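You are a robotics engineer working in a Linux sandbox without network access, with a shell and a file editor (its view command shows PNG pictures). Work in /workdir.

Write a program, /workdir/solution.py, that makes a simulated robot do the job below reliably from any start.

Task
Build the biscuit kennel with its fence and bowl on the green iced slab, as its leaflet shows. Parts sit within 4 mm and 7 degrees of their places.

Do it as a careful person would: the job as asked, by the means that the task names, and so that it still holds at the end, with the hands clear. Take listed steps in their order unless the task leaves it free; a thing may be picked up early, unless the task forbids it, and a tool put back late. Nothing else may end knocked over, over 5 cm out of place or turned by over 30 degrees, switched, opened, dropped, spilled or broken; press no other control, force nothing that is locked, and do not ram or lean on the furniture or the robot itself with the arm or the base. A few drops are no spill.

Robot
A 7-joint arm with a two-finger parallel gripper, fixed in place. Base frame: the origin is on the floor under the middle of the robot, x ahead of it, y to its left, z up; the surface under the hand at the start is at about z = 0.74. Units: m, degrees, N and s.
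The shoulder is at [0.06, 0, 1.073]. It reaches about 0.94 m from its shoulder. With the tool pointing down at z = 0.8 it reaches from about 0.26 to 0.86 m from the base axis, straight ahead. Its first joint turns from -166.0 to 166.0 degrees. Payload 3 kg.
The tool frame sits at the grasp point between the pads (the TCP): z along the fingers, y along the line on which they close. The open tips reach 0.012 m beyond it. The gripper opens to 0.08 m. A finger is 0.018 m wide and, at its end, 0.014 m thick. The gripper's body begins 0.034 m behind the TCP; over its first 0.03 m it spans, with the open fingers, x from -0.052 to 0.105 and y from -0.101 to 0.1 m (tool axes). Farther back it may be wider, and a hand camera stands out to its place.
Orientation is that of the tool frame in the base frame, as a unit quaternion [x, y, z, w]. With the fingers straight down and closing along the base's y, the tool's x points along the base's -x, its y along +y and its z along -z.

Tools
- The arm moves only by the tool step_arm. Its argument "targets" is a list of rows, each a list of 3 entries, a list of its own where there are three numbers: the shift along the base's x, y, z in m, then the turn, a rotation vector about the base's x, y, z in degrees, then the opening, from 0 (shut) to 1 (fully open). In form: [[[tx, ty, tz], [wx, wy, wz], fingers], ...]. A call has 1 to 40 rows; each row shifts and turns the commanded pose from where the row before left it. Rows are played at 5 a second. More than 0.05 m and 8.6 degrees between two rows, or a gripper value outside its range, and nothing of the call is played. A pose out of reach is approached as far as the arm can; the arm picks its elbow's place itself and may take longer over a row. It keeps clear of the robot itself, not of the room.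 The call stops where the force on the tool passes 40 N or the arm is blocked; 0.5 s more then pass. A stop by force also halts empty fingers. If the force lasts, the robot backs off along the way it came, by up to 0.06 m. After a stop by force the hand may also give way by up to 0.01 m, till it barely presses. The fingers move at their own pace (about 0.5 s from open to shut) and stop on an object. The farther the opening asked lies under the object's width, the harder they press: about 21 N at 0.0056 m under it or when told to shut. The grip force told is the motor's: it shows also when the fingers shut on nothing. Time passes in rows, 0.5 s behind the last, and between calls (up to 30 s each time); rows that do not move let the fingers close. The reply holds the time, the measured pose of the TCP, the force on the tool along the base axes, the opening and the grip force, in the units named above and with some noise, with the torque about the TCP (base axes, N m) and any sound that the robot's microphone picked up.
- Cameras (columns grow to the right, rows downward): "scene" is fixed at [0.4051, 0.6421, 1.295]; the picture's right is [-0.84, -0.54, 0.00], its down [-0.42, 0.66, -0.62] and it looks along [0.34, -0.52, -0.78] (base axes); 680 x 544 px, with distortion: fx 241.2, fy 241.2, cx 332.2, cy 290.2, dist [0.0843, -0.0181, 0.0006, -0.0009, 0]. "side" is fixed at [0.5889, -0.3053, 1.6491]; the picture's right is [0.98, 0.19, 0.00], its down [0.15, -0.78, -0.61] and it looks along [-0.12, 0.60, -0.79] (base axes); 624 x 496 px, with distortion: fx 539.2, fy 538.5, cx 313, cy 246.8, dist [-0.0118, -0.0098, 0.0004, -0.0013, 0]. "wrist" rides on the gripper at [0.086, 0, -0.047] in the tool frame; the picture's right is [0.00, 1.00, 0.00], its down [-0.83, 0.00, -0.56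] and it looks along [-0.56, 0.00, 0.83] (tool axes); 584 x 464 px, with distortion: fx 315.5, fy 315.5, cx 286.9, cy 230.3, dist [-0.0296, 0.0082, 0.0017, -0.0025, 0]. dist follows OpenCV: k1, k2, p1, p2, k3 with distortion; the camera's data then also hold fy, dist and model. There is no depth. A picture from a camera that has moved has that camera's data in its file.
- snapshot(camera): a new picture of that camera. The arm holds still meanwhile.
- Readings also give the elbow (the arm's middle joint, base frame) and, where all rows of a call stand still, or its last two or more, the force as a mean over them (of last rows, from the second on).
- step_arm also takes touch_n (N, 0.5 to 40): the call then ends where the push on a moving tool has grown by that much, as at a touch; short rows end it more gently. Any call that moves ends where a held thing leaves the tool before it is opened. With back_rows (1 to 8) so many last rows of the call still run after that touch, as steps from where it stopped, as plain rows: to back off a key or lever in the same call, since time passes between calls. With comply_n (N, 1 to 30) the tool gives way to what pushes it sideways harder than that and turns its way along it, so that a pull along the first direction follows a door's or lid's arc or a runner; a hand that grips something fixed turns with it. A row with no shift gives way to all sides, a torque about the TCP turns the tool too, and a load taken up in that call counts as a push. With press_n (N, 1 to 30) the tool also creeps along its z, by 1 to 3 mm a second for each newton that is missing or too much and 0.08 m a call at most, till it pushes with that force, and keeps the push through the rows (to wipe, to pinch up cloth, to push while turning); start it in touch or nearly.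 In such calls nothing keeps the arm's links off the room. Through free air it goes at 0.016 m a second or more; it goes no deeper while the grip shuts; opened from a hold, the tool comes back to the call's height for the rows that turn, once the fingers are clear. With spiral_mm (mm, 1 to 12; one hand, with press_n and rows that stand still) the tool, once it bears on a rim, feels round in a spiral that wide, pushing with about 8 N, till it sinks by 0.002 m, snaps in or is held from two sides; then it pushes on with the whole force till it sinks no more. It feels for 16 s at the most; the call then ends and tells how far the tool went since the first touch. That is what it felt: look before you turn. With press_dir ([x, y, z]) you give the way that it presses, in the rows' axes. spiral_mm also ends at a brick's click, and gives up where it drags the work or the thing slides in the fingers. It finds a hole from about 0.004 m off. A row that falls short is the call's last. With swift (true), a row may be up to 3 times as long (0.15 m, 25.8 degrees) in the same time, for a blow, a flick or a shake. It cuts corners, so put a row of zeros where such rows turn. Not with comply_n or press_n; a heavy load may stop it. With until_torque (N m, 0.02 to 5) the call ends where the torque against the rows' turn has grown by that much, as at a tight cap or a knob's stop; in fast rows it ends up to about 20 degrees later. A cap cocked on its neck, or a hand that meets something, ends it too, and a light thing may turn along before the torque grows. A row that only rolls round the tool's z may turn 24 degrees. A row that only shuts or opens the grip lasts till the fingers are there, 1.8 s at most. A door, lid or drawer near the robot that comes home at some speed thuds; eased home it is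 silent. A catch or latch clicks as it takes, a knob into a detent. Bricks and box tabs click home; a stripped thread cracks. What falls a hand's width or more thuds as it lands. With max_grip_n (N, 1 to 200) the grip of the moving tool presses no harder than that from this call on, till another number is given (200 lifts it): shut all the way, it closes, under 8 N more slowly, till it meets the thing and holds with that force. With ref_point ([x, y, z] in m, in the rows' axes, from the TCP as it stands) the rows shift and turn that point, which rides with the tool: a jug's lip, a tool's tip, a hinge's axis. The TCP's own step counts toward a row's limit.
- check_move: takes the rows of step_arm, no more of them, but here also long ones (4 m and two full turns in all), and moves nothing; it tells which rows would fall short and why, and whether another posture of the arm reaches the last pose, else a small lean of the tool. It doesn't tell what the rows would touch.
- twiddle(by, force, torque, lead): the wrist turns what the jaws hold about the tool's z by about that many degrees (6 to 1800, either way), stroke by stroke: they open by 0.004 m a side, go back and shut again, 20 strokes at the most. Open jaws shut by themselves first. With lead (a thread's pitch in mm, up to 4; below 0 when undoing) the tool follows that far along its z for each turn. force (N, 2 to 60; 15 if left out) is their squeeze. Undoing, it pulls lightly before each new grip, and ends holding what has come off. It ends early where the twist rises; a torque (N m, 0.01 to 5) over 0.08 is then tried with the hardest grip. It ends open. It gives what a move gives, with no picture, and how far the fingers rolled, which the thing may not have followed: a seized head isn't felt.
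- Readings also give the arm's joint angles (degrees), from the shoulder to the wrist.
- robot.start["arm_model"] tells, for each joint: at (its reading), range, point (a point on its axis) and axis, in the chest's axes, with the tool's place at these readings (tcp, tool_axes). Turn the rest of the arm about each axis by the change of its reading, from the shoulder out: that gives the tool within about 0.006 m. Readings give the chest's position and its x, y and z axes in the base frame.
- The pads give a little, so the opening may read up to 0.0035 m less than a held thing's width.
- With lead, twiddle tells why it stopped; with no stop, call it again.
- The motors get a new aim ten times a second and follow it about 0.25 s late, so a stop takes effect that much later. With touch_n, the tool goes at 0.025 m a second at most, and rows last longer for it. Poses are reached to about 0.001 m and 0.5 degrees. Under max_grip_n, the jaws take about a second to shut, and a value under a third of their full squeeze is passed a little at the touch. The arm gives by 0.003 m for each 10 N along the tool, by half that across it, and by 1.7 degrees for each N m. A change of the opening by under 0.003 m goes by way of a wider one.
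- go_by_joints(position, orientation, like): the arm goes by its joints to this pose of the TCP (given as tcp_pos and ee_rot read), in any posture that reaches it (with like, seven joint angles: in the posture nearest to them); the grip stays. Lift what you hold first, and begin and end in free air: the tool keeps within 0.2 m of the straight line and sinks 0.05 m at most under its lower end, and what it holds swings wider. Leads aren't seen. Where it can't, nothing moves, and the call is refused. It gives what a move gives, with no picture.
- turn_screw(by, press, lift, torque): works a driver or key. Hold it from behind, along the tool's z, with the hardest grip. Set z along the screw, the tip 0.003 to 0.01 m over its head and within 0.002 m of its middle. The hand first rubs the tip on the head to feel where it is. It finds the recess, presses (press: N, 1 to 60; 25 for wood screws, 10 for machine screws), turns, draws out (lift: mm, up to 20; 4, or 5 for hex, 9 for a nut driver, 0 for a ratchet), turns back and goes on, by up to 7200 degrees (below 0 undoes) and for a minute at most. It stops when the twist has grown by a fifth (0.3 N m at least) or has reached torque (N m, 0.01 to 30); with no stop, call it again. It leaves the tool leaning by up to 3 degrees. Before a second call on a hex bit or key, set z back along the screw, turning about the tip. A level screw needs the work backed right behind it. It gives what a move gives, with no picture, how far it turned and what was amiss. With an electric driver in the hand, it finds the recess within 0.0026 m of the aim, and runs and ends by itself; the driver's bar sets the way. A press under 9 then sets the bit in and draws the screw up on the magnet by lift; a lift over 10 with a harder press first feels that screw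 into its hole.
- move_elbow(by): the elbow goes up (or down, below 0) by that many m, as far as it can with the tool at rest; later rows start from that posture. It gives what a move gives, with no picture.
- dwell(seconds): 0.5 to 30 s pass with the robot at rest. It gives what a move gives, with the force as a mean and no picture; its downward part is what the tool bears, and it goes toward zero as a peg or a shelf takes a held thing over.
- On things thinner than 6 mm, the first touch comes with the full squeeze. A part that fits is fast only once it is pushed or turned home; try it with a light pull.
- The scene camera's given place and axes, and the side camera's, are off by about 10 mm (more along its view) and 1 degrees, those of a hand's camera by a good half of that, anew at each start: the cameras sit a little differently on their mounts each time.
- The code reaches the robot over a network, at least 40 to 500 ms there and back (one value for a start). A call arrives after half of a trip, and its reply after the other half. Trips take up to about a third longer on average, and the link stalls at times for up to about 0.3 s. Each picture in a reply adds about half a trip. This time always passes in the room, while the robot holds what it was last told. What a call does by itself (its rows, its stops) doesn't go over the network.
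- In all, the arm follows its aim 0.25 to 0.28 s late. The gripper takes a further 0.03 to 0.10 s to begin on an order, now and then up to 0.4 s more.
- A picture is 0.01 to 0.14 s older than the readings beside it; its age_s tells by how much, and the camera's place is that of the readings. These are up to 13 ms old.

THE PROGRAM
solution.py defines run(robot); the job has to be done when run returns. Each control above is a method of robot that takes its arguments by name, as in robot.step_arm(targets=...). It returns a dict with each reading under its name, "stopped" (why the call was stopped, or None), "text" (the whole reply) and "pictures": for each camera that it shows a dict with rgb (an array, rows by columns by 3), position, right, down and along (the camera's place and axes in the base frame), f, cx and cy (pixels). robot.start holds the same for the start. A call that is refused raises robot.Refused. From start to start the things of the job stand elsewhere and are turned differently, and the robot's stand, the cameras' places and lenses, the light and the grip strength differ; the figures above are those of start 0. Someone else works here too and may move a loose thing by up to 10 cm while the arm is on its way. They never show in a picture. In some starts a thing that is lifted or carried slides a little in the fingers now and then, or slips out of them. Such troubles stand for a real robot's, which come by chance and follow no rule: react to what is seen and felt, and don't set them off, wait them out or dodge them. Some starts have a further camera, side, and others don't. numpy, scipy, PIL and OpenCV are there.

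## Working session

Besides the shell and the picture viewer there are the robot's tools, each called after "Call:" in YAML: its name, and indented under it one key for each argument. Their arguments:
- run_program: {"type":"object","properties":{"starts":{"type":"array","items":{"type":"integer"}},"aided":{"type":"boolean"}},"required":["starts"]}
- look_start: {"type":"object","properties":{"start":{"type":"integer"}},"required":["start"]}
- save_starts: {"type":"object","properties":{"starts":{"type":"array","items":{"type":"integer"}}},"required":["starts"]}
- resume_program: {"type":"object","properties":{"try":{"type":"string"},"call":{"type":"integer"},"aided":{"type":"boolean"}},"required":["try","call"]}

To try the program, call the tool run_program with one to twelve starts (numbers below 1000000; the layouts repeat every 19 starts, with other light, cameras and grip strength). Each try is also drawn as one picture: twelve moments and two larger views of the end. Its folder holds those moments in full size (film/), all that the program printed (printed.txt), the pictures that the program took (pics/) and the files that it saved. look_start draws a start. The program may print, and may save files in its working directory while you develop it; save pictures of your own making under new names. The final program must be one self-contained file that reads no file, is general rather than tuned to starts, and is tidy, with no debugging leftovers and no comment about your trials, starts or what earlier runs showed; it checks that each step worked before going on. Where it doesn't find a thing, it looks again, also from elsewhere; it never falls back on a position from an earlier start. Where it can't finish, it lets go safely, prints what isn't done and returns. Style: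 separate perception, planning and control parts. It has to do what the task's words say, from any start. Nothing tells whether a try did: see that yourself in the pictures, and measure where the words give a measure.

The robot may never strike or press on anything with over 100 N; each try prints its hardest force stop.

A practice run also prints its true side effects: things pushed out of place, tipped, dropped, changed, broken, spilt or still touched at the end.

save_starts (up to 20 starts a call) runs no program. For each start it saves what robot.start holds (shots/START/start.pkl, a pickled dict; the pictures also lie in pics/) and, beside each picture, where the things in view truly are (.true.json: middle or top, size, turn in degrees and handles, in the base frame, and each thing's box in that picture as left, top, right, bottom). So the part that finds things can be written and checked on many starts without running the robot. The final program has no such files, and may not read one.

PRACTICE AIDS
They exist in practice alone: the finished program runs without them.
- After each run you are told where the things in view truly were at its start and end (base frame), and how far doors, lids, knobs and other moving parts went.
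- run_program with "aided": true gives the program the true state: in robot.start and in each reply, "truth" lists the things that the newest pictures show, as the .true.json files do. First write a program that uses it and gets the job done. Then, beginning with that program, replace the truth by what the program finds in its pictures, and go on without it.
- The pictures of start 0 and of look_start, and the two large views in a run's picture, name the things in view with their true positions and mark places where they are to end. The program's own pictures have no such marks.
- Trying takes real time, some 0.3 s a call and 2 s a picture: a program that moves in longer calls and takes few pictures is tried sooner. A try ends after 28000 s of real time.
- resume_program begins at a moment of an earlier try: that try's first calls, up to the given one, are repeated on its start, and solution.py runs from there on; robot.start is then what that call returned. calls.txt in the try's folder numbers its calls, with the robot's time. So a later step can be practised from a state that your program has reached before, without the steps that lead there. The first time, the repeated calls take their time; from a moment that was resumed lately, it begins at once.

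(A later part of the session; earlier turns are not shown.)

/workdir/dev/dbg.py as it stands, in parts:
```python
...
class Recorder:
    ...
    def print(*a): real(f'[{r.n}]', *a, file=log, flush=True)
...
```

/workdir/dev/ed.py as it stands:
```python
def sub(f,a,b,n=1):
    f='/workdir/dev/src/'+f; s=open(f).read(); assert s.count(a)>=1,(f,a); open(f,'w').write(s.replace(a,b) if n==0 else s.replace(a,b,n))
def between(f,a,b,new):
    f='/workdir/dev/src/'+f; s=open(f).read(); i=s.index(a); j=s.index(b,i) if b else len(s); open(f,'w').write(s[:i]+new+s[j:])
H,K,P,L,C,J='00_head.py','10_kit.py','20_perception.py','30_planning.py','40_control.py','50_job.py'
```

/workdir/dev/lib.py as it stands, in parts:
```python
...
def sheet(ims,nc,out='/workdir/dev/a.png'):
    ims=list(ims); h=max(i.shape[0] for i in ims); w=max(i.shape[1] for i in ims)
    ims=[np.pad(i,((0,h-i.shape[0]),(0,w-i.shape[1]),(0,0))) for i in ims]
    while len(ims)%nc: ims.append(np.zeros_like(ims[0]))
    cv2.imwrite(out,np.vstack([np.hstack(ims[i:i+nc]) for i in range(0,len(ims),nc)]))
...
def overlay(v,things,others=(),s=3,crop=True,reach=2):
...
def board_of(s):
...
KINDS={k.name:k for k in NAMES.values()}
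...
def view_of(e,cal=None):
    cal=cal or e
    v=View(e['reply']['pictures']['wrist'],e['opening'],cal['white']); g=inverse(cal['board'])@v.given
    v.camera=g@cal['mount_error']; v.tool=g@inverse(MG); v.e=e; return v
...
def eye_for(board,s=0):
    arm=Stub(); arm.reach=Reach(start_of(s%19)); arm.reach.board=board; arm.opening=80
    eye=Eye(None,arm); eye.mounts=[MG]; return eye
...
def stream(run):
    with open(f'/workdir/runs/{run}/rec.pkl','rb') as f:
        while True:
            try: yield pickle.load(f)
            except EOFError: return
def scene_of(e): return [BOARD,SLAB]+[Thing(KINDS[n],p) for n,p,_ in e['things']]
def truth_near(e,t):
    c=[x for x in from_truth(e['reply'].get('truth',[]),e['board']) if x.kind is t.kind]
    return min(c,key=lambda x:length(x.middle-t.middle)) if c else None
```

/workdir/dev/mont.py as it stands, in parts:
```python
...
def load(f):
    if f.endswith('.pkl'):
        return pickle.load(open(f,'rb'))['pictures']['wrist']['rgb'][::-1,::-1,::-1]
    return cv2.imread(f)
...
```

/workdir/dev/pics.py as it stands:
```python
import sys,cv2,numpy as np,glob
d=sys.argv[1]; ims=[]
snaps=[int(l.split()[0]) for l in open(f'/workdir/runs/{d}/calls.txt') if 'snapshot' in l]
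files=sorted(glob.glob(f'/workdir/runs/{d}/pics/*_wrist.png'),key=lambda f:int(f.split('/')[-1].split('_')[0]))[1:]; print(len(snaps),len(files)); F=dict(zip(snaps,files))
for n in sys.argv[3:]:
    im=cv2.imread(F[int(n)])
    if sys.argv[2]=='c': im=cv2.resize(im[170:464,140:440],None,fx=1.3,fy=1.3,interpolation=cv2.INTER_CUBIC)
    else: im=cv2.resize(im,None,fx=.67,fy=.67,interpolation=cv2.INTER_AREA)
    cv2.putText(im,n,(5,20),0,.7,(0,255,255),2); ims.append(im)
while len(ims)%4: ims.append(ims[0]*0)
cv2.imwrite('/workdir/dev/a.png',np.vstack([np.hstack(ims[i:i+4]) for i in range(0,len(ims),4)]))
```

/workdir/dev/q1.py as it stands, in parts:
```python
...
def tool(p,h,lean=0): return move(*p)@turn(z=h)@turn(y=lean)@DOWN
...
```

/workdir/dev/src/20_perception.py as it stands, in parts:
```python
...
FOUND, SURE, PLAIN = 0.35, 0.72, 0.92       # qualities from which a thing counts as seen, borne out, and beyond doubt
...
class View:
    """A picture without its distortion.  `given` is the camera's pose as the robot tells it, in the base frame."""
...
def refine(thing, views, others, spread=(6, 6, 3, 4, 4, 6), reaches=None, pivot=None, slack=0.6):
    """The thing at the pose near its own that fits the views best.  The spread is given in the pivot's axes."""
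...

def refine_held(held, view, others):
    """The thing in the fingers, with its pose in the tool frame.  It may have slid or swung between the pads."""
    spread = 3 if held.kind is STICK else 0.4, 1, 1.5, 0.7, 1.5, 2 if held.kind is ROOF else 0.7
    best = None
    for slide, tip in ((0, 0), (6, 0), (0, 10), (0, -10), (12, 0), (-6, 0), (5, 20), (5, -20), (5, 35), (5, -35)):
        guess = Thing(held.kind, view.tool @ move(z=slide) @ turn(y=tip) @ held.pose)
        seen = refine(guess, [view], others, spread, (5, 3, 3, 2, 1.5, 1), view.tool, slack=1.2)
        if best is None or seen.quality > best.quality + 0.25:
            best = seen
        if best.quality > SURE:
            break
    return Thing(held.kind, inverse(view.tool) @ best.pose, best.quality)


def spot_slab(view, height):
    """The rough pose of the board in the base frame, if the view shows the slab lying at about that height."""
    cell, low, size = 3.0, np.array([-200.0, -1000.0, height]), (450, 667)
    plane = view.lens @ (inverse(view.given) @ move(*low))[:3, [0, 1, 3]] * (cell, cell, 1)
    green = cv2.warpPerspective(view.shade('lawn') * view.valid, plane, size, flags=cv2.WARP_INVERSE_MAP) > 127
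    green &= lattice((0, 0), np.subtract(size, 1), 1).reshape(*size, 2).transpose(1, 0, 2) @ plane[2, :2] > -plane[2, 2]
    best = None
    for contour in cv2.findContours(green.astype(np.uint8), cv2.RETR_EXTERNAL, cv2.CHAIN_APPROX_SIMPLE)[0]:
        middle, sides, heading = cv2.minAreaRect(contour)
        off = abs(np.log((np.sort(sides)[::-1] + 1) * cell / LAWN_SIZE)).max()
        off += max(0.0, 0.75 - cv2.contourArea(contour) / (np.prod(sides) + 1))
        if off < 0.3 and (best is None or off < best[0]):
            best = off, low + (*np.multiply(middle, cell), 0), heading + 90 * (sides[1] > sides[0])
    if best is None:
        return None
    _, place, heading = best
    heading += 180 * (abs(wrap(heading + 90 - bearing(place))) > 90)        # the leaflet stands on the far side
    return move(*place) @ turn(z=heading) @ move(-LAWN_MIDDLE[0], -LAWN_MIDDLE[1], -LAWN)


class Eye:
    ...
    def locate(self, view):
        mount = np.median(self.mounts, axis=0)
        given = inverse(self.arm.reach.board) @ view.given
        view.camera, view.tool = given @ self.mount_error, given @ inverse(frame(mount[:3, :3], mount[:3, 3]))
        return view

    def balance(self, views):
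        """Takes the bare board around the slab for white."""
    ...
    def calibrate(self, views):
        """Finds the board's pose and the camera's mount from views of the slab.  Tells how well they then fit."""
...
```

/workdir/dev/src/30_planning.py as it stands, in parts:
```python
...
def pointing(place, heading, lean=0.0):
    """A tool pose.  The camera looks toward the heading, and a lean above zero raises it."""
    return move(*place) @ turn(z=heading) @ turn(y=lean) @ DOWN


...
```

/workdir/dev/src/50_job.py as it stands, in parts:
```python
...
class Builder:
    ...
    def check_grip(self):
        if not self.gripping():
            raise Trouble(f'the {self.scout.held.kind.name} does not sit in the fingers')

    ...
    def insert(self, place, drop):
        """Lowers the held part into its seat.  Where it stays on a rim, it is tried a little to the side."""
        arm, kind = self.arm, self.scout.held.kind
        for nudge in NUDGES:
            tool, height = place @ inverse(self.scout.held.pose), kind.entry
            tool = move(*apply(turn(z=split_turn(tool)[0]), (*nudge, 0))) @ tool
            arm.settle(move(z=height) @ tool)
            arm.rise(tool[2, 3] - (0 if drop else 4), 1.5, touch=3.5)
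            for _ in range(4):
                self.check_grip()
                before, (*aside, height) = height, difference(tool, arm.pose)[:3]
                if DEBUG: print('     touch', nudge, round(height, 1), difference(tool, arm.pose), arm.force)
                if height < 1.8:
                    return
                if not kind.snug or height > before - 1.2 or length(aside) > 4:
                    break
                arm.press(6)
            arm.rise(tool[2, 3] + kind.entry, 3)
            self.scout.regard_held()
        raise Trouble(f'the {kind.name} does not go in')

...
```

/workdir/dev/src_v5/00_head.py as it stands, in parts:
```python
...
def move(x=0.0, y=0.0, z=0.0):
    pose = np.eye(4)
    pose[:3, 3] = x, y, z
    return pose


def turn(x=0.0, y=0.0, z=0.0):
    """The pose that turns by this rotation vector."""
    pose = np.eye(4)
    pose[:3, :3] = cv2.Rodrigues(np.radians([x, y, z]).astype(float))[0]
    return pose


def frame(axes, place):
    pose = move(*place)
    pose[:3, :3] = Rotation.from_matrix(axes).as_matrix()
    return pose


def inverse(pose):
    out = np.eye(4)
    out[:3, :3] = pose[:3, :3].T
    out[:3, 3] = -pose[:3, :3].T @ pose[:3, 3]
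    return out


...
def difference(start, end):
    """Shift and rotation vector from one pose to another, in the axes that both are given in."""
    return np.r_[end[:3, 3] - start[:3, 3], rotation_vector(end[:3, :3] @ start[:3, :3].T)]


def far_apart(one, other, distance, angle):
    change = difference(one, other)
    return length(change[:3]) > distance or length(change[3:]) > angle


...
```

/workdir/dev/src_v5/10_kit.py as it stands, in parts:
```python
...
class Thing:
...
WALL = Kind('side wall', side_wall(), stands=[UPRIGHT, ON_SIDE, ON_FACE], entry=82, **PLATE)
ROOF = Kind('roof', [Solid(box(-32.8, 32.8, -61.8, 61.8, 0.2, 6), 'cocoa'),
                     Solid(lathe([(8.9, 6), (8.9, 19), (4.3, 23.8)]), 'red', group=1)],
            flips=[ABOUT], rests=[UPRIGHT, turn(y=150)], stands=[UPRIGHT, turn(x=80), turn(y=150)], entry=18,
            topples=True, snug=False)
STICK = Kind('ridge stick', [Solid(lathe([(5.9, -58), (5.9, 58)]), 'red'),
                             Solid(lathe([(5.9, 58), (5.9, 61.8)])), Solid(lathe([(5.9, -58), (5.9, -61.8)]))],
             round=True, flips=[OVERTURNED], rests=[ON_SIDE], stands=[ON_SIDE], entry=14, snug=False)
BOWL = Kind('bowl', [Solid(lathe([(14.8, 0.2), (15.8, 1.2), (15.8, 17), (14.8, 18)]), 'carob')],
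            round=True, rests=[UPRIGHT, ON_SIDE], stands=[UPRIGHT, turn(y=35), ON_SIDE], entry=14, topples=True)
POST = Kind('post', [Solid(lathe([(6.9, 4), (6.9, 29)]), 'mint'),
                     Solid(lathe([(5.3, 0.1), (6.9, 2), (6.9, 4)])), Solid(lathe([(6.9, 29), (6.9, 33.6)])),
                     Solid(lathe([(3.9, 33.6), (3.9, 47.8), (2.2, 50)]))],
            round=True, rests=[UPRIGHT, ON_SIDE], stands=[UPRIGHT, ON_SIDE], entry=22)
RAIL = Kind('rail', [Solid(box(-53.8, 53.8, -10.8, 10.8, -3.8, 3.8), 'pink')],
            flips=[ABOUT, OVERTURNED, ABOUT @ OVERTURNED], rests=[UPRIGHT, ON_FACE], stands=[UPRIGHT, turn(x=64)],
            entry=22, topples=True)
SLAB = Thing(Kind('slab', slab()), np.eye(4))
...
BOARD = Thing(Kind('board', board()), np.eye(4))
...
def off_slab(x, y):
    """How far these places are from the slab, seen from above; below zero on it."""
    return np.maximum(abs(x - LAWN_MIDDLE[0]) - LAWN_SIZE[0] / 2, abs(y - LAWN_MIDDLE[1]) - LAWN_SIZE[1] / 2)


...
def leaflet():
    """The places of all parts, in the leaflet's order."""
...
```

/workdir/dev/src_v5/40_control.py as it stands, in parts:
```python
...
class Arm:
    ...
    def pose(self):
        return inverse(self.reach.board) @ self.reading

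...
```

```bash
cd /workdir; f(){ awk -v a=$2 -v b=$3 '{d=$2-p;p=$2; if($1>=a&&$1<=b){ if($4=="snapshot") printf "\n%d: ",$1; else printf "%.1f ",d}}' runs/$1/calls.txt; echo; }; f 021_start210 98 248; f 021_start210 278 304; f 021_start208 222 356;  f 021_start208 388 407; echo; f 022_start210 130 143; f 022_start208 209 228; cat runs/021_start210/pics/002_wrist.json
```

```text
98: 1.7 0.9 0.8 1.0 2.8 1.3 2.0 6.6 2.1 
108: 1.7 0.8 8.7 4.1 1.0 1.8 1.4 
116: 4.7 
118: 5.0 
120: 4.5 
122: 1.8 2.6 1.3 2.0 5.5 
128: 2.3 0.9 0.8 8.6 1.6 4.2 0.8 4.9 
137: 1.7 0.8 8.6 1.6 4.2 0.9 4.8 
145: 1.7 0.9 0.8 0.8 5.8 4.2 0.8 3.1 
154: 1.5 0.8 0.8 0.9 8.6 1.5 4.2 0.9 4.8 
164: 1.6 0.9 0.8 8.6 1.5 4.2 0.9 4.8 
173: 1.6 0.9 0.8 0.8 3.3 4.2 0.9 4.2 0.8 4.2 0.9 4.8 
186: 1.5 0.8 8.7 1.3 4.3 0.8 4.9 
194: 1.7 0.8 0.8 5.6 4.2 0.8 3.0 
202: 2.2 0.8 8.9 4.3 0.8 4.2 1.0 4.9 
211: 1.7 0.8 1.0 0.8 5.8 4.2 0.9 3.0 
220: 1.9 0.9 0.8 0.8 8.6 1.3 4.2 0.8 4.9 
230: 2.0 0.8 5.9 4.2 0.9 3.0 
237: 2.2 0.8 0.8 5.6 4.2 0.9 3.0 
245: 2.9 5.1 
248: 

278: 1.9 0.9 0.8 0.8 2.9 1.2 2.0 4.9 
287: 1.6 0.8 7.1 4.3 0.8 3.7 
294: 1.1 0.8 8.6 4.4 1.2 1.8 1.5 
302: 4.6 
304: 

222: 1.9 0.9 1.0 0.9 2.8 1.3 2.2 5.5 1.8 
232: 2.1 2.7 4.3 1.0 1.5 
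238: 1.2 1.3 0.9 2.6 4.4 0.9 1.6 
246: 1.3 0.9 2.0 4.3 1.0 4.3 1.0 1.5 
255: 1.4 1.0 0.9 1.0 1.9 4.3 0.9 4.4 0.9 1.6 
266: 1.3 1.0 0.9 1.0 2.0 4.4 0.9 4.4 0.9 1.6 
277: 1.3 1.1 0.9 1.6 4.3 0.9 4.4 0.9 1.6 
287: 1.6 0.9 2.3 4.4 0.9 1.6 
294: 1.8 1.0 0.9 1.0 2.1 4.3 1.0 4.3 0.9 1.4 
305: 2.0 0.9 0.9 1.0 1.7 4.3 1.0 1.1 
314: 1.6 0.9 2.2 4.4 0.9 4.3 1.0 1.5 
323: 1.5 1.0 0.9 0.9 1.8 4.4 0.9 1.2 
332: 1.5 1.0 0.9 1.0 2.2 4.3 1.0 4.3 1.0 1.5 
343: 1.7 1.8 4.4 0.9 1.2 
349: 2.3 6.9 3.1 
353: 3.7 3.0 
356: 

388: 2.1 1.0 2.9 1.4 2.1 6.6 1.9 
396: 2.5 1.0 0.9 1.0 3.2 1.2 1.9 1.6 
405: 4.9 
407: 


130: 1.6 0.9 6.9 4.2 0.8 4.3 0.8 1.3 2.0 1.4 
141: 4.7 
143: 

209: 2.2 1.0 0.9 1.0 2.7 1.4 2.2 5.8 2.2 
219: 2.1 0.9 3.0 1.3 2.2 1.5 
226: 4.9 
228: 
{"position": [0.5189, 0.207, 1.0555], "right": [-0.7067, 0.7075, 0.0039], "down": [0.5868, 0.583, 0.562], "along": [0.3953, 0.3995, -0.8271], "f": 315.5, "cx": 286.9, "cy": 230.3, "fy": 315.5, "dist": [-0.0296, 0.0082, 0.0017, -0.0025, 0], "model": "radial", "age_s": 0.044}
```

```bash
cd /workdir/dev; sed -i "s/    else: im=cv2.resize(im,None,fx=.67/    elif sys.argv[2]=='m': im=cv2.resize(im[60:464,170:410],None,fx=1.6,fy=1.6,interpolation=cv2.INTER_CUBIC)\n    else: im=cv2.resize(im,None,fx=.67/" pics.py; python pics.py 021_start210 m 108 128 248 287; cp a.png b.png;  python pics.py 021_start208 c 232 238 356 396; python - <<'E'
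import cv2,numpy as np
a=cv2.imread('/workdir/dev/a.png'); b=cv2.imread('/workdir/dev/b.png'); a=(255*(a/255.)**.6).astype(np.uint8)
cv2.imwrite('/workdir/dev/a.png',np.vstack([a[:,:b.shape[1]],b]))
E
```

```text
128 128
129 129
```

View /workdir/dev/a.png

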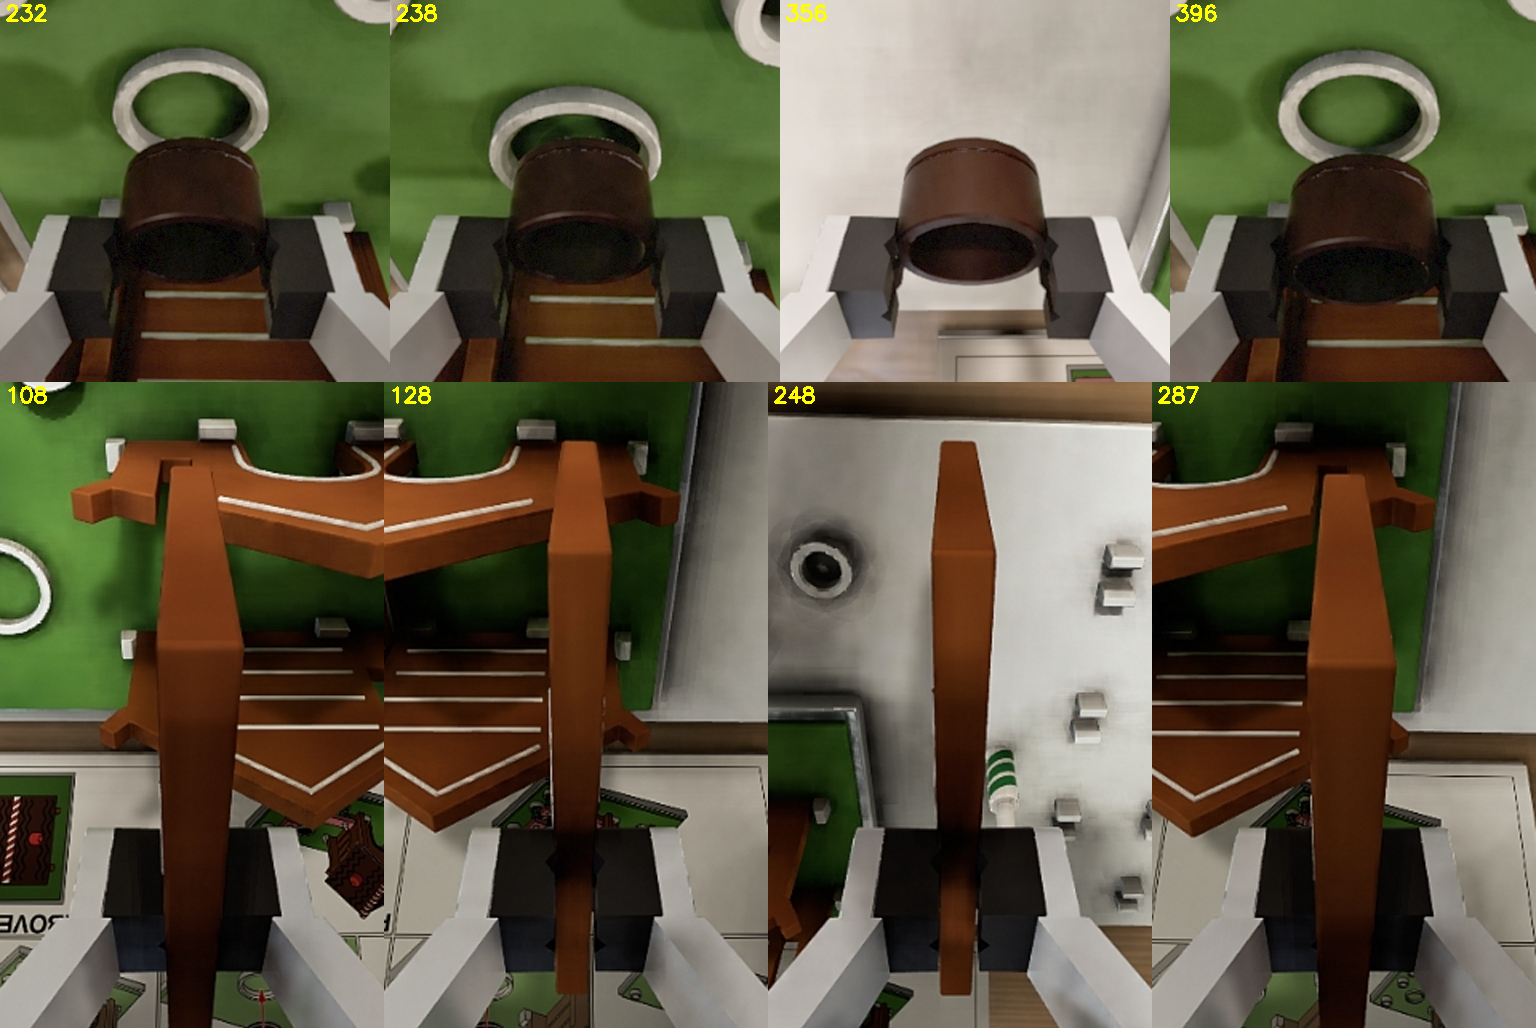

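```bash
cd /workdir/dev; sed -n 100,140p lib.py; cat > cl.py <<'E'
from lib import *
def clean_run(d,s):
    snaps=[int(l.split()[0]) for l in open(f'/workdir/runs/{d}/calls.txt') if 'snapshot' in l]
    files=sorted(glob.glob(f'/workdir/runs/{d}/pics/*_wrist.png'),key=lambda f:int(f.split('/')[-1].split('_')[0]))[1:]; F=dict(zip(snaps,files))
    def pic(n):
        p=json.load(open(F[n][:-3]+'json')); p['rgb']=cv2.imread(F[n])[:,:,::-1].copy(); return p
    eye=eye_for(board_of(s),s); f=f'/workdir/dev/cal_{d}.pkl'
    if os.path.exists(f): eye.arm.reach.board,eye.mount_error,eye.white=pickle.load(open(f,'rb'))
    else:
        vs=[eye.locate(View(pic(n),80)) for n in snaps[1:24]]; eye.balance(vs[:6]); vs=[eye.locate(View(pic(n),80,eye.white)) for n in snaps[1:24]]
        print(eye.calibrate(vs[:6]),eye.calibrate(vs)); pickle.dump((eye.arm.reach.board,eye.mount_error,eye.white),open(f,'wb'))
    return eye,lambda n,op: eye.locate(View(pic(n),op,eye.white))
E
cat > t65.py <<'E'
from cl import *
S=leaflet(); ims=[]
for d,s,k,hold,op,ns in (('021_start210',210,3,pointing((0,0,52),0),7.3,(108,128,137,248)),('021_start208',208,7,pointing((0,0,17.5),0,8)@move(z=-2.5),30.5,(232,238,356,396))):
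    eye,V=clean_run(d,s); others=[BOARD,SLAB]+[Thing(q.kind,q.pose) for q in S[:k]]
    for n in ns:
        v=V(n,op); held=Thing(S[k].kind,inverse(hold)); r=refine_held(held,v,others); print(n,difference(held.pose,r.pose),r.quality)
        spread = 0.4, 1, 1.5, 0.7, 1.5, 0.7
        for z in range(0,22 if k==3 else 10,3):
            t=refine(Thing(held.kind,v.tool@move(z=z)@held.pose),[v],others,spread,(5,3,3,2,1.5,1),v.tool,slack=1.2); print('    ',z,difference(held.pose,inverse(v.tool)@t.pose).round(1),round(t.quality,2))
        ims.append(overlay(v,[Thing(r.kind,v.tool@r.pose)],others,2))
sheet(ims,8)
E
python t65.py
```

```text
            f=c[0]; used.add(f); d=length(f.middle-t.middle); a=abs(angle_between(f.pose[:3,2],t.pose[:3,2])); a=min(a,180-a)
            if d>2 or a>5 or f.quality<.6: out+=f' [{t.kind.name} d{d:.1f} a{a:.0f} q{f.quality:.2f}]'
    for f in found:
        if f not in used: out+=f' FALSE {f.kind.name}{f.middle.round()} q{f.quality:.2f}'
    return out
def stream(run):
    with open(f'/workdir/runs/{run}/rec.pkl','rb') as f:
        while True:
            try: yield pickle.load(f)
            except EOFError: return
def scene_of(e): return [BOARD,SLAB]+[Thing(KINDS[n],p) for n,p,_ in e['things']]
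def truth_near(e,t):
    c=[x for x in from_truth(e['reply'].get('truth',[]),e['board']) if x.kind is t.kind]
    return min(c,key=lambda x:length(x.middle-t.middle)) if c else None
1.0654999510130378 0.9915110582865575
108 [-0.35 -0.17  0.6   0.07 -0.47 -0.02] 0.9600956020331379
     0 [-0.4 -0.2  0.6  0.1 -0.5 -0. ] 0.96
     3 [ 0.4 -0.2  1.7  0.1  0.4 -0. ] 1.0
     6 [ 0.6 -0.2  5.4 -0.2  0.5  0.1] 1.05
     9 [-0.  -0.4  8.3 -0.1 -0.1  0.3] 0.72
     12 [-0.  -0.5 11.6 -0.  -0.   0.4] 0.68
     15 [ 0.2 -0.5 14.8  0.   0.2  0.4] 0.67
     18 [-0.1 -0.3 17.8  0.  -0.   0.1] 0.4
     21 [ 1.2 -0.2 20.9 -0.1  0.9  0.2] 0.61
128 [-0.08  0.53  0.18  0.27 -0.07 -0.33] 0.3127874917143854
     0 [-0.1  0.5  0.2  0.3 -0.1 -0.3] 0.31
     3 [-0.1  0.4  3.3  0.2 -0.1 -0.2] 0.36
     6 [ 0.   0.5  6.1  0.   0.  -0.3] 0.37
     9 [-0.2  0.5  9.3  0.  -0.2 -0.2] 0.39
     12 [-0.1  0.5 12.3 -0.1 -0.1 -0.2] 0.5
     15 [ 0.3  0.3 15.3 -0.1  0.2 -0. ] 0.52
     18 [-0.7  0.1 19.  -0.1 -0.6 -0.1] 0.55
     21 [ 1.   0.2 21.3 -0.2  0.8 -0.1] 0.84
137 [-0.14  0.23  0.21  0.4  -0.13 -0.23] 0.31640579993713897
     0 [-0.1  0.2  0.2  0.4 -0.1 -0.2] 0.32
     3 [-0.1  0.3  3.3  0.2 -0.1 -0.3] 0.36
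     6 [-0.2  0.3  6.3  0.3 -0.2 -0.2] 0.39
     9 [-0.2  0.3  9.3  0.2 -0.1 -0.2] 0.41
     12 [ 0.1 -0.1 12.2 -0.   0.1  0.2] 0.52
     15 [ 0.1 -0.1 15.4 -0.1  0.1  0.2] 0.54
     18 [ 0.1  0.3 19.4 -0.3  0.  -0.1] 1.06
     21 [ 0.7  0.3 21.1 -0.3  0.5 -0.1] 0.81
248 [-0.34  0.18  0.34  0.61 -0.35 -0.2 ] 0.2967897486746422
     0 [-0.3  0.2  0.3  0.6 -0.3 -0.2] 0.3
     3 [-0.3  0.1  3.4  0.5 -0.3 -0.2] 0.32
     6 [-0.1  0.1  6.3  0.5 -0.1 -0.2] 0.33
     9 [ 0.1  0.1  9.3  0.4  0.1 -0.2] 0.36
     12 [ 0.3  0.  12.3  0.2  0.2 -0.1] 0.51
     15 [ 0.5 -0.  15.4  0.1  0.3 -0.1] 0.52
     18 [ 0.6 -0.  19.3 -0.1  0.4 -0.1] 0.97
     21 [ 1.2  0.  20.6 -0.   0.9 -0.1] 0.8
1.019379505602815 0.9499414201368634
232 [ 0.31 -0.63  6.6   0.11  0.3   0.01] 0.9284553020605872
     0 [ 0.1  0.5  0.1 -0.1  0.1 -0. ] 0.17
     3 [ 0.2  0.4  3.8 -0.1  0.3 -0. ] 0.42
     6 [ 0.3 -0.6  6.6  0.1  0.3  0. ] 0.93
     9 [-0.  -0.6  8.4  0.1 -0.   0. ] 0.85
238 [ 0.02 -0.77  5.48  0.15  0.05  0.02] 0.7613021025126862
     0 [ 0.1  0.7 -0.1 -0.1  0.1 -0. ] 0.22
     3 [ 0.2  0.5  3.8 -0.1  0.3 -0. ] 0.69
     6 [ 0.  -0.8  5.5  0.1  0.   0. ] 0.76
     9 [-0.1 -0.7  8.3  0.1 -0.2  0. ] 0.76
356 [ 0.23  0.36  7.3  -0.08  0.47 -0.01] 0.8885762043972676
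     0 [ 0.  -0.2  0.1  0.   0.   0. ] 0.19
     3 [ 0.2 -0.9  3.7  0.1  0.3  0. ] 0.47
     6 [ 0.2  0.4  7.3 -0.1  0.5 -0. ] 0.89
     9 [-0.1 -0.3  8.3  0.  -0.1  0. ] 1.06
396 [ 0.31 -0.46  1.72  0.06  0.51  0.01] 0.7581323927718797
     0 [ 0.3 -0.5  1.7  0.1  0.5  0. ] 0.76
     3 [-0.1 -0.2  2.5  0.  -0.   0. ] 0.82
     6 [-0.1 -0.8  5.1  0.1 -0.2  0. ] 0.56
     9 [ 0.  -0.7  9.   0.1  0.   0. ] 0.27
```

```bash
cd /workdir/dev; cat > t66.py <<'E'
from lib import *
out=[]
for run in sys.argv[2:]:
    for e in stream(run):
        if e['call']=='snapshot' and 'regard_held' in e['tag'] and 'carry' in e['tag']: out.append((run,e))
pickle.dump(out,open(sys.argv[1],'wb')); print(len(out))
E
python t66.py held22.pkl 022_start208 022_start210 022_start205 022_start207; cat > t67.py <<'E'
from lib import *
R={}
for run,e in pickle.load(open('held22.pkl','rb')):
    v=view_of(e); held=Thing(KINDS[e['held'][0]],e['held'][1]); others=scene_of(e); tr=truth_near(e,Thing(held.kind,v.tool@held.pose))
    spread = 3 if held.kind is STICK else 0.4, 1, 1.5, 0.7, 1.5, 2 if held.kind is ROOF else 0.7
    row=[]; t0=time.time()
    for z in (-18,-12,-9,-6,-3,0,3,6,9,12,18):
        t=refine(Thing(held.kind,v.tool@move(z=z)@held.pose),[v],others,spread,(5,3,3,2,1.5,1),v.tool,slack=1.2); row.append('%3.0f/%3.0f'%((tr.middle-t.middle)[2] if tr else 99,100*t.quality))
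    R.setdefault(held.kind.name,[]).append(' '.join(row)+' true slide %.1f'%((Thing(held.kind,v.tool@held.pose).middle-tr.middle)[2] if tr else 99))
print(time.time()-t0)
for k,r in R.items(): print(k); print('\n'.join(r[:8]))
E
python t67.py
```

```text
57
0.5403158664703369
closed gable
-18/ 58 -12/ 43  -9/ 62  -5/ 81  -2/102  -0/103   2/ 80   6/ 69   8/ 59  12/ 57  18/ 41 true slide 0.0
-19/ 67 -12/ 55  -9/ 63  -6/ 65  -3/ 66  -0/108   1/125   5/ 85   8/ 79  11/ 56  17/ 36 true slide 0.6
-19/ 52 -13/ 57 -10/ 58  -6/ 62  -3/ 68  -1/107   1/110   5/ 93   8/ 59  11/ 55  17/ 47 true slide 0.9
-17/ 34 -11/ 47  -8/ 51  -5/ 53  -2/ 72  -0/108   2/ 73   5/ 59   9/ 53  12/ 47  18/ 34 true slide -0.2
doorway gable
-17/ 38 -11/ 72  -8/ 83  -5/ 92  -2/ 74   0/114   2/110   5/119   9/ 69  12/ 43  19/ 33 true slide -0.5
-17/ 54 -11/ 57  -8/ 63  -5/ 66  -2/ 71   0/107   3/110   6/ 91   9/ 61  12/ 54  18/ 41 true slide -0.3
-19/ 56 -13/ 61 -10/ 62  -6/ 63  -3/ 69  -0/114   2/116   5/ 74   8/ 62  11/ 59  17/ 51 true slide 0.7
-18/ 41 -12/ 60  -8/ 63  -5/ 65  -2/107   0/106   2/ 79   5/ 78   9/ 60  12/ 58  18/ 34 true slide -0.1
side wall
-18/ 27 -12/ 28  -9/ 31  -5/ 57  -1/101  -0/ 97   1/101   5/ 60   9/ 90  12/ 69  18/ 42 true slide -0.1
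-18/ 28 -12/ 30  -8/ 49  -5/ 55  -0/ 68   1/114   1/ 78   5/108   9/ 90  12/ 81  18/ 43 true slide -0.2
-19/ 28 -13/ 36  -9/ 45  -6/ 46  -3/ 65  -0/101   1/102   5/101   8/ 85  11/ 81  17/ 46 true slide 0.8
-17/ 28 -11/ 44  -8/ 45  -5/ 51  -0/ 69   1/111   2/115   6/114   9/ 96  12/ 78  18/ 51 true slide -0.5
-19/ 36 -13/ 42 -10/ 41  -7/ 41  -4/ 54  -1/ 92   0/ 88   5/ 43   8/ 43  11/ 43  17/ 80 true slide 1.0
-19/ 27 -13/ 31 -10/ 33  -7/ 36  -2/ 46  -1/ 83   0/ 81   5/ 39   8/ 38  11/ 43  17/ 77 true slide 1.0
-18/ 28 -12/ 40  -8/ 44  -5/ 60  -1/100   0/110   2/106   6/ 65   9/ 83  12/ 81  18/ 33 true slide -0.4
-18/ 31 -11/ 48  -8/ 52  -5/ 68  -1/115   1/114   2/114   6/ 67   9/ 52  12/ 69  18/ 60 true slide -0.5
roof
-15/  8 -11/ 13  -8/ 15  -6/ 12  -1/ 39   2/ 74   3/ 74   5/ 57   7/ 42  11/ 10  17/  1 true slide -0.4
-16/  4 -12/  6  -8/  1  -4/ 12  -1/ 57  -0/ 58   2/ 56   6/ 53   8/ 45  11/ 31  16/ 35 true slide -0.1
-15/  4  -9/ 40  -7/ 44  -5/ 42  -1/ 70   1/ 98   2/ 82   5/ 57   7/ 55   9/ 56  14/ 47 true slide 0.3
-15/  1  -9/ 27  -8/ 32  -6/ 38  -0/ 80  -0/ 78   1/ 92   3/ 48   6/ 14   9/ 10  15/ 17 true slide 0.4
-16/  4 -11/  6  -9/  9  -6/ 27  -2/ 41  -1/ 47   0/ 57   1/ 49   5/ 22   8/ 16  13/ 15 true slide 1.7
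-16/  1 -12/  4  -8/ 52  -7/ 51  -1/ 54  -1/ 77   1/ 89   2/ 62   3/ 40   8/ 25  13/ 17 true slide 1.3
-14/  3  -9/  3  -7/  7  -4/  3   0/ 77   1/101   1/101   5/ 23   8/ 39   9/ 39  13/  5 true slide -0.0
-15/ 21 -11/ 25  -8/ 25  -5/ 64  -3/ 64  -1/ 70   2/ 84   4/ 48   4/ 48   8/ 30  13/ 30 true slide 1.0
ridge stick
-18/ 59 -12/ 83  -9/100  -6/124  -3/145  -1/151   2/144   5/108   8/ 99  11/ 84  17/ 79 true slide 0.5
-17/ 63 -11/ 80  -9/ 95  -5/129  -3/146  -0/156   2/160   5/127   9/101  12/ 91  18/ 68 true slide -0.0
-18/ 55 -13/ 63 -10/ 72  -7/ 94  -3/107  -1/108   1/110   4/ 95   8/ 72  10/ 67  16/ 53 true slide 1.1
-19/ 72 -13/ 89 -10/ 94  -7/113  -4/130  -2/139   1/120   4/102   7/100  11/ 89  17/ 78 true slide 1.2
bowl
-19/ 47 -12/ 51 -11/ 48  -6/ 32  -3/ 70   1/ 68   1/ 69   5/ 30   8/ 23  10/ 21  17/ 23 true slide 1.2
-20/ 51 -12/ 19  -9/ 42  -9/ 44  -2/ 96  -1/ 93  -0/ 76   5/ 26   8/ 22  11/ 21  17/  8 true slide 0.9
-20/ 41 -14/ 21  -9/ 61  -9/ 59  -4/ 51  -0/100  -0/ 96   3/ 43   7/ 29  11/ 30  15/ 12 true slide 1.8
-20/ 49 -12/ 31 -11/ 48  -7/ 39  -2/111  -1/111  -0/110   5/ 33   8/ 26  10/ 23  15/ 22 true slide 1.4
post
-18/  3 -12/ 18 -10/ 19  -7/ 25  -4/ 35  -0/100   1/100   5/ 40   8/ 34  10/ 32  17/ 28 true slide 1.0
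-18/  4 -12/ 23  -9/ 28  -6/ 37  -3/ 52  -0/ 96   2/102   6/ 63   9/ 56  12/ 51  17/ 40 true slide 0.1
-19/  3 -13/  9 -10/ 33  -7/ 37  -4/ 55  -1/105   1/103   5/ 67   8/ 38  11/ 49  17/ 32 true slide 1.1
-18/  1 -12/ 30  -9/ 47  -6/ 60  -3/ 74   0/131   2/123   6/ 51   9/ 36  12/ 43  18/ 49 true slide 0.0
-17/  2 -12/ 24  -9/ 33  -6/ 47  -3/ 66   0/140   3/112   6/ 70   9/ 55  12/ 37  19/ 39 true slide -0.2
-19/  2 -12/ 19 -10/ 26  -6/ 45  -4/ 54  -1/100   2/110   5/ 73   9/ 68  11/ 44  17/ 43 true slide 0.7
-18/  4 -12/ 15  -9/ 33  -6/ 50  -3/ 69  -1/112   3/ 79   6/ 68   8/ 55  12/ 56  18/ 30 true slide 0.2
-18/  6 -12/ 16  -9/ 47  -6/ 51  -3/ 71  -1/100   3/ 95   6/ 89   8/ 61  12/ 70  18/ 38 true slide 0.4
rail
-18/  0 -11/ 38  -8/ 54  -5/ 21  -0/100   1/ 99   1/100   6/ 28   8/ 25  11/ 19  18/  2 true slide -0.1
-17/  0 -11/  2  -8/ 48  -5/ 20  -1/ 60   2/ 65   2/ 65   7/ 21   8/ 20  12/ 12  19/  0 true slide -0.5
-18/  2 -11/  3  -7/ 59  -5/ 22  -0/101   2/ 94   2/ 87   7/ 31   8/ 30  12/ 20  18/  4 true slide -0.6
-18/  0 -12/  0  -8/ 50  -5/ 37   0/ 93   1/ 89   1/ 73   6/ 26   8/ 25  11/ 15  18/  1 true slide -0.0
-18/  0 -12/  2  -8/ 38  -5/ 15  -1/ 72   0/ 78   1/ 74   6/ 19   9/ 12  12/ 12  17/ 12 true slide -0.1
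-18/  0 -12/ 15  -8/ 43  -6/ 29  -2/ 79   0/ 78   1/ 78   5/ 26   8/ 14  11/ 13  17/ 11 true slide 0.5
-19/  3 -13/  0 -10/ 24  -6/ 18  -2/ 64  -1/ 92   1/ 76   4/ 37   7/  6  11/  2  16/ 12 true slide 1.1
-18/  0 -11/ 13  -8/ 50  -5/ 53  -1/ 86   1/ 88   2/ 71   6/ 19   8/ 22  11/ 14  18/  0 true slide -0.1
```

```bash
cd /workdir/dev; cat > t68.py <<'E'
from cl import *
R={}; rng=np.random.default_rng(1); t0=time.time()
for run,e in pickle.load(open('held22.pkl','rb')):
    v=view_of(e); held=Thing(KINDS[e['held'][0]],e['held'][1]); others=scene_of(e); tr=truth_near(e,Thing(held.kind,v.tool@held.pose))
    row=[]; top={WALL:21,ROOF:12,STICK:6,BOWL:9,POST:21,RAIL:8}.get(held.kind,24)
    for z,tip in [(0,0)]+[(z,0) for z in np.linspace(0,top,6)[1:]-rng.uniform(0,top/5)]+[(rng.uniform(0,top/2),rng.uniform(-25,25))]:
        r=refine_held(Thing(held.kind,inverse(move(z=z)@turn(y=tip))@held.pose),v,others); d=difference(held.pose,r.pose)
        row.append(((tr.middle-Thing(r.kind,v.tool@r.pose).middle)[2],d[4]))
    R.setdefault(held.kind.name,[]).append(row)
print(time.time()-t0)
for k,r in R.items(): r=np.array(r); print(k,'z rms',np.sqrt((r[...,0]**2).mean(0)).round(1),'max',abs(r[...,0]).max(0).round(1),'tip max',abs(r[...,1]).max(0).round())
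S=leaflet()
for d,s,k,hold,op,ns in (('021_start210',210,3,pointing((0,0,52),0),7.3,(108,128,137,248)),('021_start208',208,7,pointing((0,0,17.5),0,8)@move(z=-2.5),30.5,(232,238,246,356,396))):
    eye,V=clean_run(d,s); others=[BOARD,SLAB]+[Thing(q.kind,q.pose) for q in S[:k]]
    for n in ns:
        v=V(n,op); held=Thing(S[k].kind,inverse(hold)); r=refine_held(held,v,others); print(n,difference(held.pose,r.pose).round(1),round(r.quality,2))
E
python t68.py > t68_old.txt & 
sleep 3; cat > e13.py <<'E'
from ed import *
between(P,"def refine_held(","def spot_slab(",'''def refine_held(held, view, others):
    """The thing in the fingers, with its pose in the tool frame.

    It may have slid or swung between the pads.  The smallest such change that fits about as well as any is taken.
    """
    def fit(pose):
        return refine(Thing(held.kind, pose), [view], others, spread, (5, 3, 3, 2, 1.5, 1), view.tool, slack=1.2)

    spread = 3 if held.kind is STICK else 0.4, 1, 1.5, 0.7, 1.5, 2 if held.kind is ROOF else 0.7
    seen = fit(view.tool @ held.pose)
    if seen.quality < PLAIN:
        changes = [(slide, 0) for slide in (*np.arange(2.5, 26, 2.5), -3, -6)]
        changes += [(slide, way * tip) for tip in (7, 14, 22, 33) for slide in (0, 4, 9) for way in (1, -1)]
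        fits = [fit(view.tool @ move(z=slide) @ turn(y=tip) @ held.pose) for slide, tip in changes]
        best = max(other.quality for other in fits)
        if seen.quality < min(0.8 * best, best - 0.2):
            first = next(other for other in fits if other.quality > 0.87 * best)
            again = fit(first.pose)
            seen = again if again.quality > 0.87 * first.quality else first
    return Thing(held.kind, inverse(view.tool) @ seen.pose, seen.quality)


''')
sub(J,"""            for _ in range(4):
                self.check_grip()
                before, (*aside, height)""","""            for presses in range(4):
                self.check_grip()
                before, (*aside, height)""")
sub(J,"                if height < 1.8:\n","                if height < (3.8 if presses else 1.8):\n")
E
python e13.py; python t68.py > t68_new.txt; wait; cat t68_old.txt t68_new.txt
```

```text
92.06664156913757
closed gable z rms [ 0.5  2.3  5.4  6.3 13.6 18.5  4.7] max [ 0.7  3.5  8.4 11.4 16.8 21.5  6.8] tip max [ 0.  1.  1. 10. 20. 20. 27.]
doorway gable z rms [ 0.2  2.   3.9  8.5 12.4 17.9  4.6] max [ 0.3  3.2  6.9 14.5 15.2 24.1  6.8] tip max [ 0.  1. 35. 10. 20. 10. 31.]
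side wall z rms [ 0.5  2.8  1.3  1.   8.7 15.4  4.9] max [ 0.8  7.8  2.7  1.8 17.8 22.   8.7] tip max [ 0.  1.  1.  1. 10. 20. 14.]
roof z rms [1.  1.  2.3 1.7 2.  3.8 2.3] max [ 1.8  2.1  5.1  4.6  4.4 10.6  5.6] tip max [ 1.  1.  1.  2.  1. 10. 18.]
ridge stick z rms [1.2 1.6 2.3 3.1 3.8 5.  2.6] max [1.5 1.8 2.4 3.5 4.2 6.2 4.3] tip max [ 1.  0.  1.  0.  1.  1. 17.]
bowl z rms [0.6 1.5 2.1 2.7 1.5 5.9 2.3] max [ 0.8  2.9  3.1  4.   2.8 11.4  4. ] tip max [ 1.  1.  0. 10.  1.  0. 11.]
post z rms [ 0.9  1.9  1.6  1.6  6.1 11.7  2.4] max [ 2.6  4.   3.9  3.  16.8 21.   3.8] tip max [ 1. 10.  1. 20.  1.  0. 24.]
rail z rms [1.  0.8 1.2 1.2 1.  0.9 3.2] max [1.7 1.4 2.  1.8 1.7 1.5 4.9] tip max [ 1.  1.  2.  2.  1.  1. 18.]
108 [-0.4 -0.2  0.6  0.1 -0.5 -0. ] 0.96
128 [-0.1  0.5  0.2  0.3 -0.1 -0.3] 0.31
137 [-0.1  0.2  0.2  0.4 -0.1 -0.2] 0.32
248 [-0.3  0.2  0.3  0.6 -0.3 -0.2] 0.3
232 [ 0.3 -0.6  6.6  0.1  0.3  0. ] 0.93
238 [ 0.  -0.8  5.5  0.1  0.   0. ] 0.76
246 [-0.  -0.7  5.2  0.1 -0.   0. ] 0.73
356 [ 0.2  0.4  7.3 -0.1  0.5 -0. ] 0.89
396 [ 0.3 -0.5  1.7  0.1  0.5  0. ] 0.76
500.95312881469727
closed gable z rms [0.5 0.8 3.4 1.9 1.7 1.5 3.5] max [0.7 1.4 6.8 3.5 3.1 2.9 6. ] tip max [ 0.  0.  0.  1.  1.  1. 16.]
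doorway gable z rms [0.2 1.1 1.9 1.5 0.9 0.5 1.5] max [0.3 2.1 3.1 2.2 1.5 0.6 3. ] tip max [ 0.  1.  1.  1.  1.  1. 12.]
side wall z rms [0.5 0.8 0.6 0.8 0.9 0.7 2.1] max [0.8 1.6 1.2 1.7 1.6 1.3 4.3] tip max [0. 1. 1. 1. 1. 1. 6.]
roof z rms [1.  1.1 1.5 1.8 1.9 1.9 1.1] max [1.8 2.1 3.4 4.6 4.6 4.6 2.1] tip max [ 1.  1.  1.  2.  2.  2. 18.]
ridge stick z rms [1.2 1.6 2.3 3.1 3.8 5.  8.4] max [ 1.5  1.8  2.4  3.5  4.2  6.2 16.1] tip max [ 1.  0.  1.  0.  1.  1. 18.]
bowl z rms [0.6 1.5 2.1 2.1 1.2 1.2 2.6] max [0.8 2.9 3.1 3.5 2.2 2.2 4. ] tip max [ 1.  1.  0.  0.  7. 14. 17.]
post z rms [0.8 1.  0.8 0.9 0.8 0.8 2.2] max [2.2 1.7 1.7 1.6 1.5 1.7 5.1] tip max [ 6. 14.  1.  1.  1.  1. 24.]
rail z rms [1.1 0.8 1.4 1.  0.9 1.7 3.5] max [1.8 1.4 3.  1.8 1.6 3.9 6.9] tip max [ 5.  1.  7.  2.  2.  7. 12.]
108 [-0.4 -0.2  0.6  0.1 -0.5 -0. ] 0.96
128 [-0.3  0.3 20.3 -0.2 -0.3 -0.2] 0.77
137 [-0.1  0.4 19.7 -0.4 -0.1 -0.1] 1.06
248 [ 0.4  0.  19.6 -0.1  0.2 -0.1] 1.01
232 [ 0.7 -0.8  6.5  0.2  0.7  0. ] 0.9
238 [ 4.9 -0.1  1.8  0.1 13.8 -0. ] 0.95
246 [ 2.6 -0.4  3.4  0.1  7.3 -0. ] 0.85
356 [ 0.2 -0.4  8.1  0.   0.3 -0. ] 1.05
396 [ 0.3 -0.5  1.7  0.1  0.5  0. ] 0.76
```

```bash
cd /workdir/dev; cat > e13.py <<'E'
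from ed import *
between(P,"def refine_held(","def spot_slab(",'''def refine_held(held, view, others):
    """The thing in the fingers, with its pose in the tool frame.

    It may have slid or swung between the pads.  The smallest such change that fits about as well as any is taken.
    """
    def fit(pose):
        return refine(Thing(held.kind, pose), [view], others, spread, (5, 3, 3, 2, 1.5, 1), view.tool, slack=1.2)

    spread = 3 if held.kind is STICK else 0.4, 1, 1.5, 0.7, 1.5, 2 if held.kind is ROOF else 0.7
    slid = [move(z=slide) for slide in (*np.arange(2.5, 26, 2.5), -3, -6)]
    swung = [move(z=slide) @ turn(y=way * tip) for tip in (8, 15, 23, 34) for slide in (0, 6) for way in (1, -1)]
    seen = fit(view.tool @ held.pose)
    for changes, enough, gain in ((slid, PLAIN, 0.2), (swung, SURE, 0.3)):
        if seen.quality < enough:
            fits = [fit(view.tool @ change @ held.pose) for change in changes]
            best = max(other.quality for other in fits)
            if best > seen.quality + gain:
                first = next(other for other in fits if other.quality > 0.87 * best)
                again = fit(first.pose)
                seen = again if again.quality > 0.87 * first.quality else first
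    return Thing(held.kind, inverse(view.tool) @ seen.pose, seen.quality)


''')
E
python e13.py; python t68.py
```

```text
244.7323100566864
closed gable z rms [0.5 0.8 3.4 1.9 1.7 1.5 3.3] max [0.7 1.4 6.8 3.5 3.1 2.9 4.6] tip max [ 0.  0.  0.  1.  1.  1. 17.]
doorway gable z rms [0.2 1.1 1.1 1.  0.9 0.5 1.8] max [0.3 2.1 2.  1.8 1.5 0.6 3. ] tip max [ 0.  1.  1.  1.  1.  1. 12.]
side wall z rms [0.5 0.8 0.6 0.8 0.9 0.7 4.1] max [0.8 1.6 1.2 1.7 1.6 1.3 8.7] tip max [0. 1. 1. 1. 1. 1. 9.]
roof z rms [1.  1.1 1.5 1.8 1.9 1.9 2.5] max [1.8 2.1 3.4 4.6 4.6 4.6 6.8] tip max [ 1.  1.  1.  2.  2.  2. 18.]
ridge stick z rms [1.2 1.6 2.3 3.1 3.8 5.  8.4] max [ 1.5  1.8  2.4  3.5  4.2  6.2 16.1] tip max [ 1.  0.  1.  0.  1.  1. 18.]
bowl z rms [0.6 1.5 2.1 2.1 1.9 5.8 2.4] max [ 0.8  2.9  3.1  3.5  3.1 11.4  4. ] tip max [ 1.  1.  0.  0.  1.  0. 24.]
post z rms [0.7 1.  0.8 0.9 0.8 0.8 4.5] max [ 1.5  1.7  1.7  1.6  1.5  1.7 16. ] tip max [ 1.  1.  1.  1.  1.  1. 24.]
rail z rms [1.  0.8 1.  1.  0.9 2.7 5.9] max [ 1.7  1.4  1.4  1.8  1.6  7.2 13. ] tip max [ 1.  1.  2.  2.  2.  2. 18.]
108 [-0.4 -0.2  0.6  0.1 -0.5 -0. ] 0.96
128 [-0.3  0.3 20.3 -0.2 -0.3 -0.2] 0.77
137 [-0.1  0.4 19.7 -0.4 -0.1 -0.1] 1.06
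248 [ 0.4  0.  19.6 -0.1  0.2 -0.1] 1.01
232 [ 0.7 -0.8  6.5  0.2  0.7  0. ] 0.9
238 [ 0.2 -0.9  5.3  0.2  0.4  0. ] 0.73
246 [ 0.4  0.5  4.5 -0.1  0.7 -0. ] 0.71
356 [ 0.2 -0.4  8.1  0.   0.3 -0. ] 1.05
396 [ 0.3 -0.5  1.7  0.1  0.5  0. ] 0.76
```

```bash
cd /workdir/dev; cat > t69.py <<'E'
from cl import *
d=sys.argv[1]; s=int(d.split('start')[1]); eye,V=clean_run(d,s)
L=[l.split() for l in open(f'/workdir/runs/{d}/calls.txt')]; cur=np.eye(4); prev=0
for l in L:
    if l[-1]=='snapshot' and int(l[0])>50:
        n=int(l[0]); v=V(n,20)
        if off_slab(*v.tool[:2,3])<60:
            t=refine(Thing(SLAB.kind,cur),[v],[],(5,5,.01,.01,.01,3),(8,6,4,2,1.5))
            if t.quality>.6 and far_apart(cur@move(0,55),t.pose@move(0,55),1.2,.6): cur=t.pose; print(prev,n,v.tool[:3,3].round(),difference(move(0,55),cur@move(0,55)).round(1),round(t.quality,2))
        prev=n
E
python t69.py 021_start205; python t69.py 021_start208; python t69.py 021_start210;  cd ..; awk '{printf "%s:%s ", $1, substr($4,1,4)}' runs/021_start205/calls.txt | sed 's/[0-9]*:step//g; s/:snap//g; s/  */ /g'
```

```text
0.983555218509021 0.5945140280030163
64 70 [-49. 100. 141.] [ 1.3 -0.  -0.  -0.  -0.   0. ] 0.71
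374 382 [112. 110.  85.] [ 1.3 -6.5 -0.  -0.  -0.   0.9] 0.67
266 277 [63. 71. 53.] [-0.5 -1.4  0.   0.  -0.  -0.3] 0.62
294 305 [68. 69. 53.] [-0.8 -2.6  0.   0.  -0.  -0.4] 0.65
332 343 [67. 68. 53.] [-1.1 -3.9  0.   0.  -0.  -0.8] 0.68
304 306 [167.  71. 120.] [-1.4 -4.   0.   0.  -0.   1.1] 0.65
 2 4 6 8 10 12 14 16:move 17 19 21 23 25 27 29 31 33 35 37:move 38 40 42 44 46 48 50 52 54 64 70 72 74 76 84 90 98 107 113 126 136 138 140 142 154 156 158 160 162 164 174 182 191 193 195:move 196 198 204 214 216 218 220 229 235 237 239 241 247 253 255 257 259 267 274 276 278 280 290 296 298 300 302 312 321 323 325 327 334 344 346 348:move 349 351 360 366 368 371:move 372 374 382 388 390 392 394 401 407 409 411 413 423 429 431 434:move 435 437 439 441 444 446 448 450 
```

```bash
cd /workdir/dev; python pics.py 021_start205 f 344 346 351 360 366 368 372 374 382 388 390 392; cd ..; f(){ awk -v a=$2 -v b=$3 '{d=$2-p;p=$2; if($1>=a&&$1<=b){ if($4=="snapshot") printf "\n%d: ",$1; else printf "%.1f ",d}}' runs/$1/calls.txt; echo; }; f 021_start205 76 191;  f 021_start205 327 390
```

```text
114 114

76: 2.1 1.1 2.9 1.4 2.3 5.3 2.1 
84: 2.7 2.3 4.5 1.0 1.3 
90: 1.4 1.2 1.1 2.2 4.5 1.0 1.5 
98: 2.5 1.0 1.1 1.0 1.9 4.5 1.0 1.3 
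107: 1.6 2.1 4.5 1.1 1.5 
113: 2.1 1.0 1.1 1.1 1.7 4.4 1.1 4.5 1.0 4.5 1.2 1.9 
126: 2.3 1.1 1.1 2.8 4.5 1.1 1.5 2.1 1.7 
136: 5.2 
138: 4.1 
140: 4.9 
142: 2.4 1.1 1.1 1.0 3.1 1.5 2.2 5.3 1.4 2.3 3.4 
154: 4.1 
156: 4.2 
158: 4.1 
160: 9.7 
162: 4.9 
164: 2.3 1.1 1.0 1.1 3.1 1.5 2.2 6.0 2.3 
174: 2.1 7.3 4.5 1.0 4.5 1.0 4.1 
182: 1.6 1.1 1.0 8.9 4.5 1.5 2.3 1.6 
191: 

327: 2.1 3.1 1.5 2.3 5.0 1.9 
334: 2.0 1.0 1.1 3.2 4.5 1.1 1.4 2.3 1.7 
344: 4.9 
346: 5.5 1.1 
349: 4.9 
351: 2.3 1.0 1.1 3.1 1.5 2.2 8.8 3.7 
360: 1.9 4.4 1.5 2.3 1.7 
366: 4.9 
368: 5.7 2.3 1.1 
372: 4.9 
374: 2.3 2.9 1.4 2.3 9.0 1.2 6.1 
382: 2.0 4.4 1.4 2.3 1.7 
388: 5.0 
390: 
```

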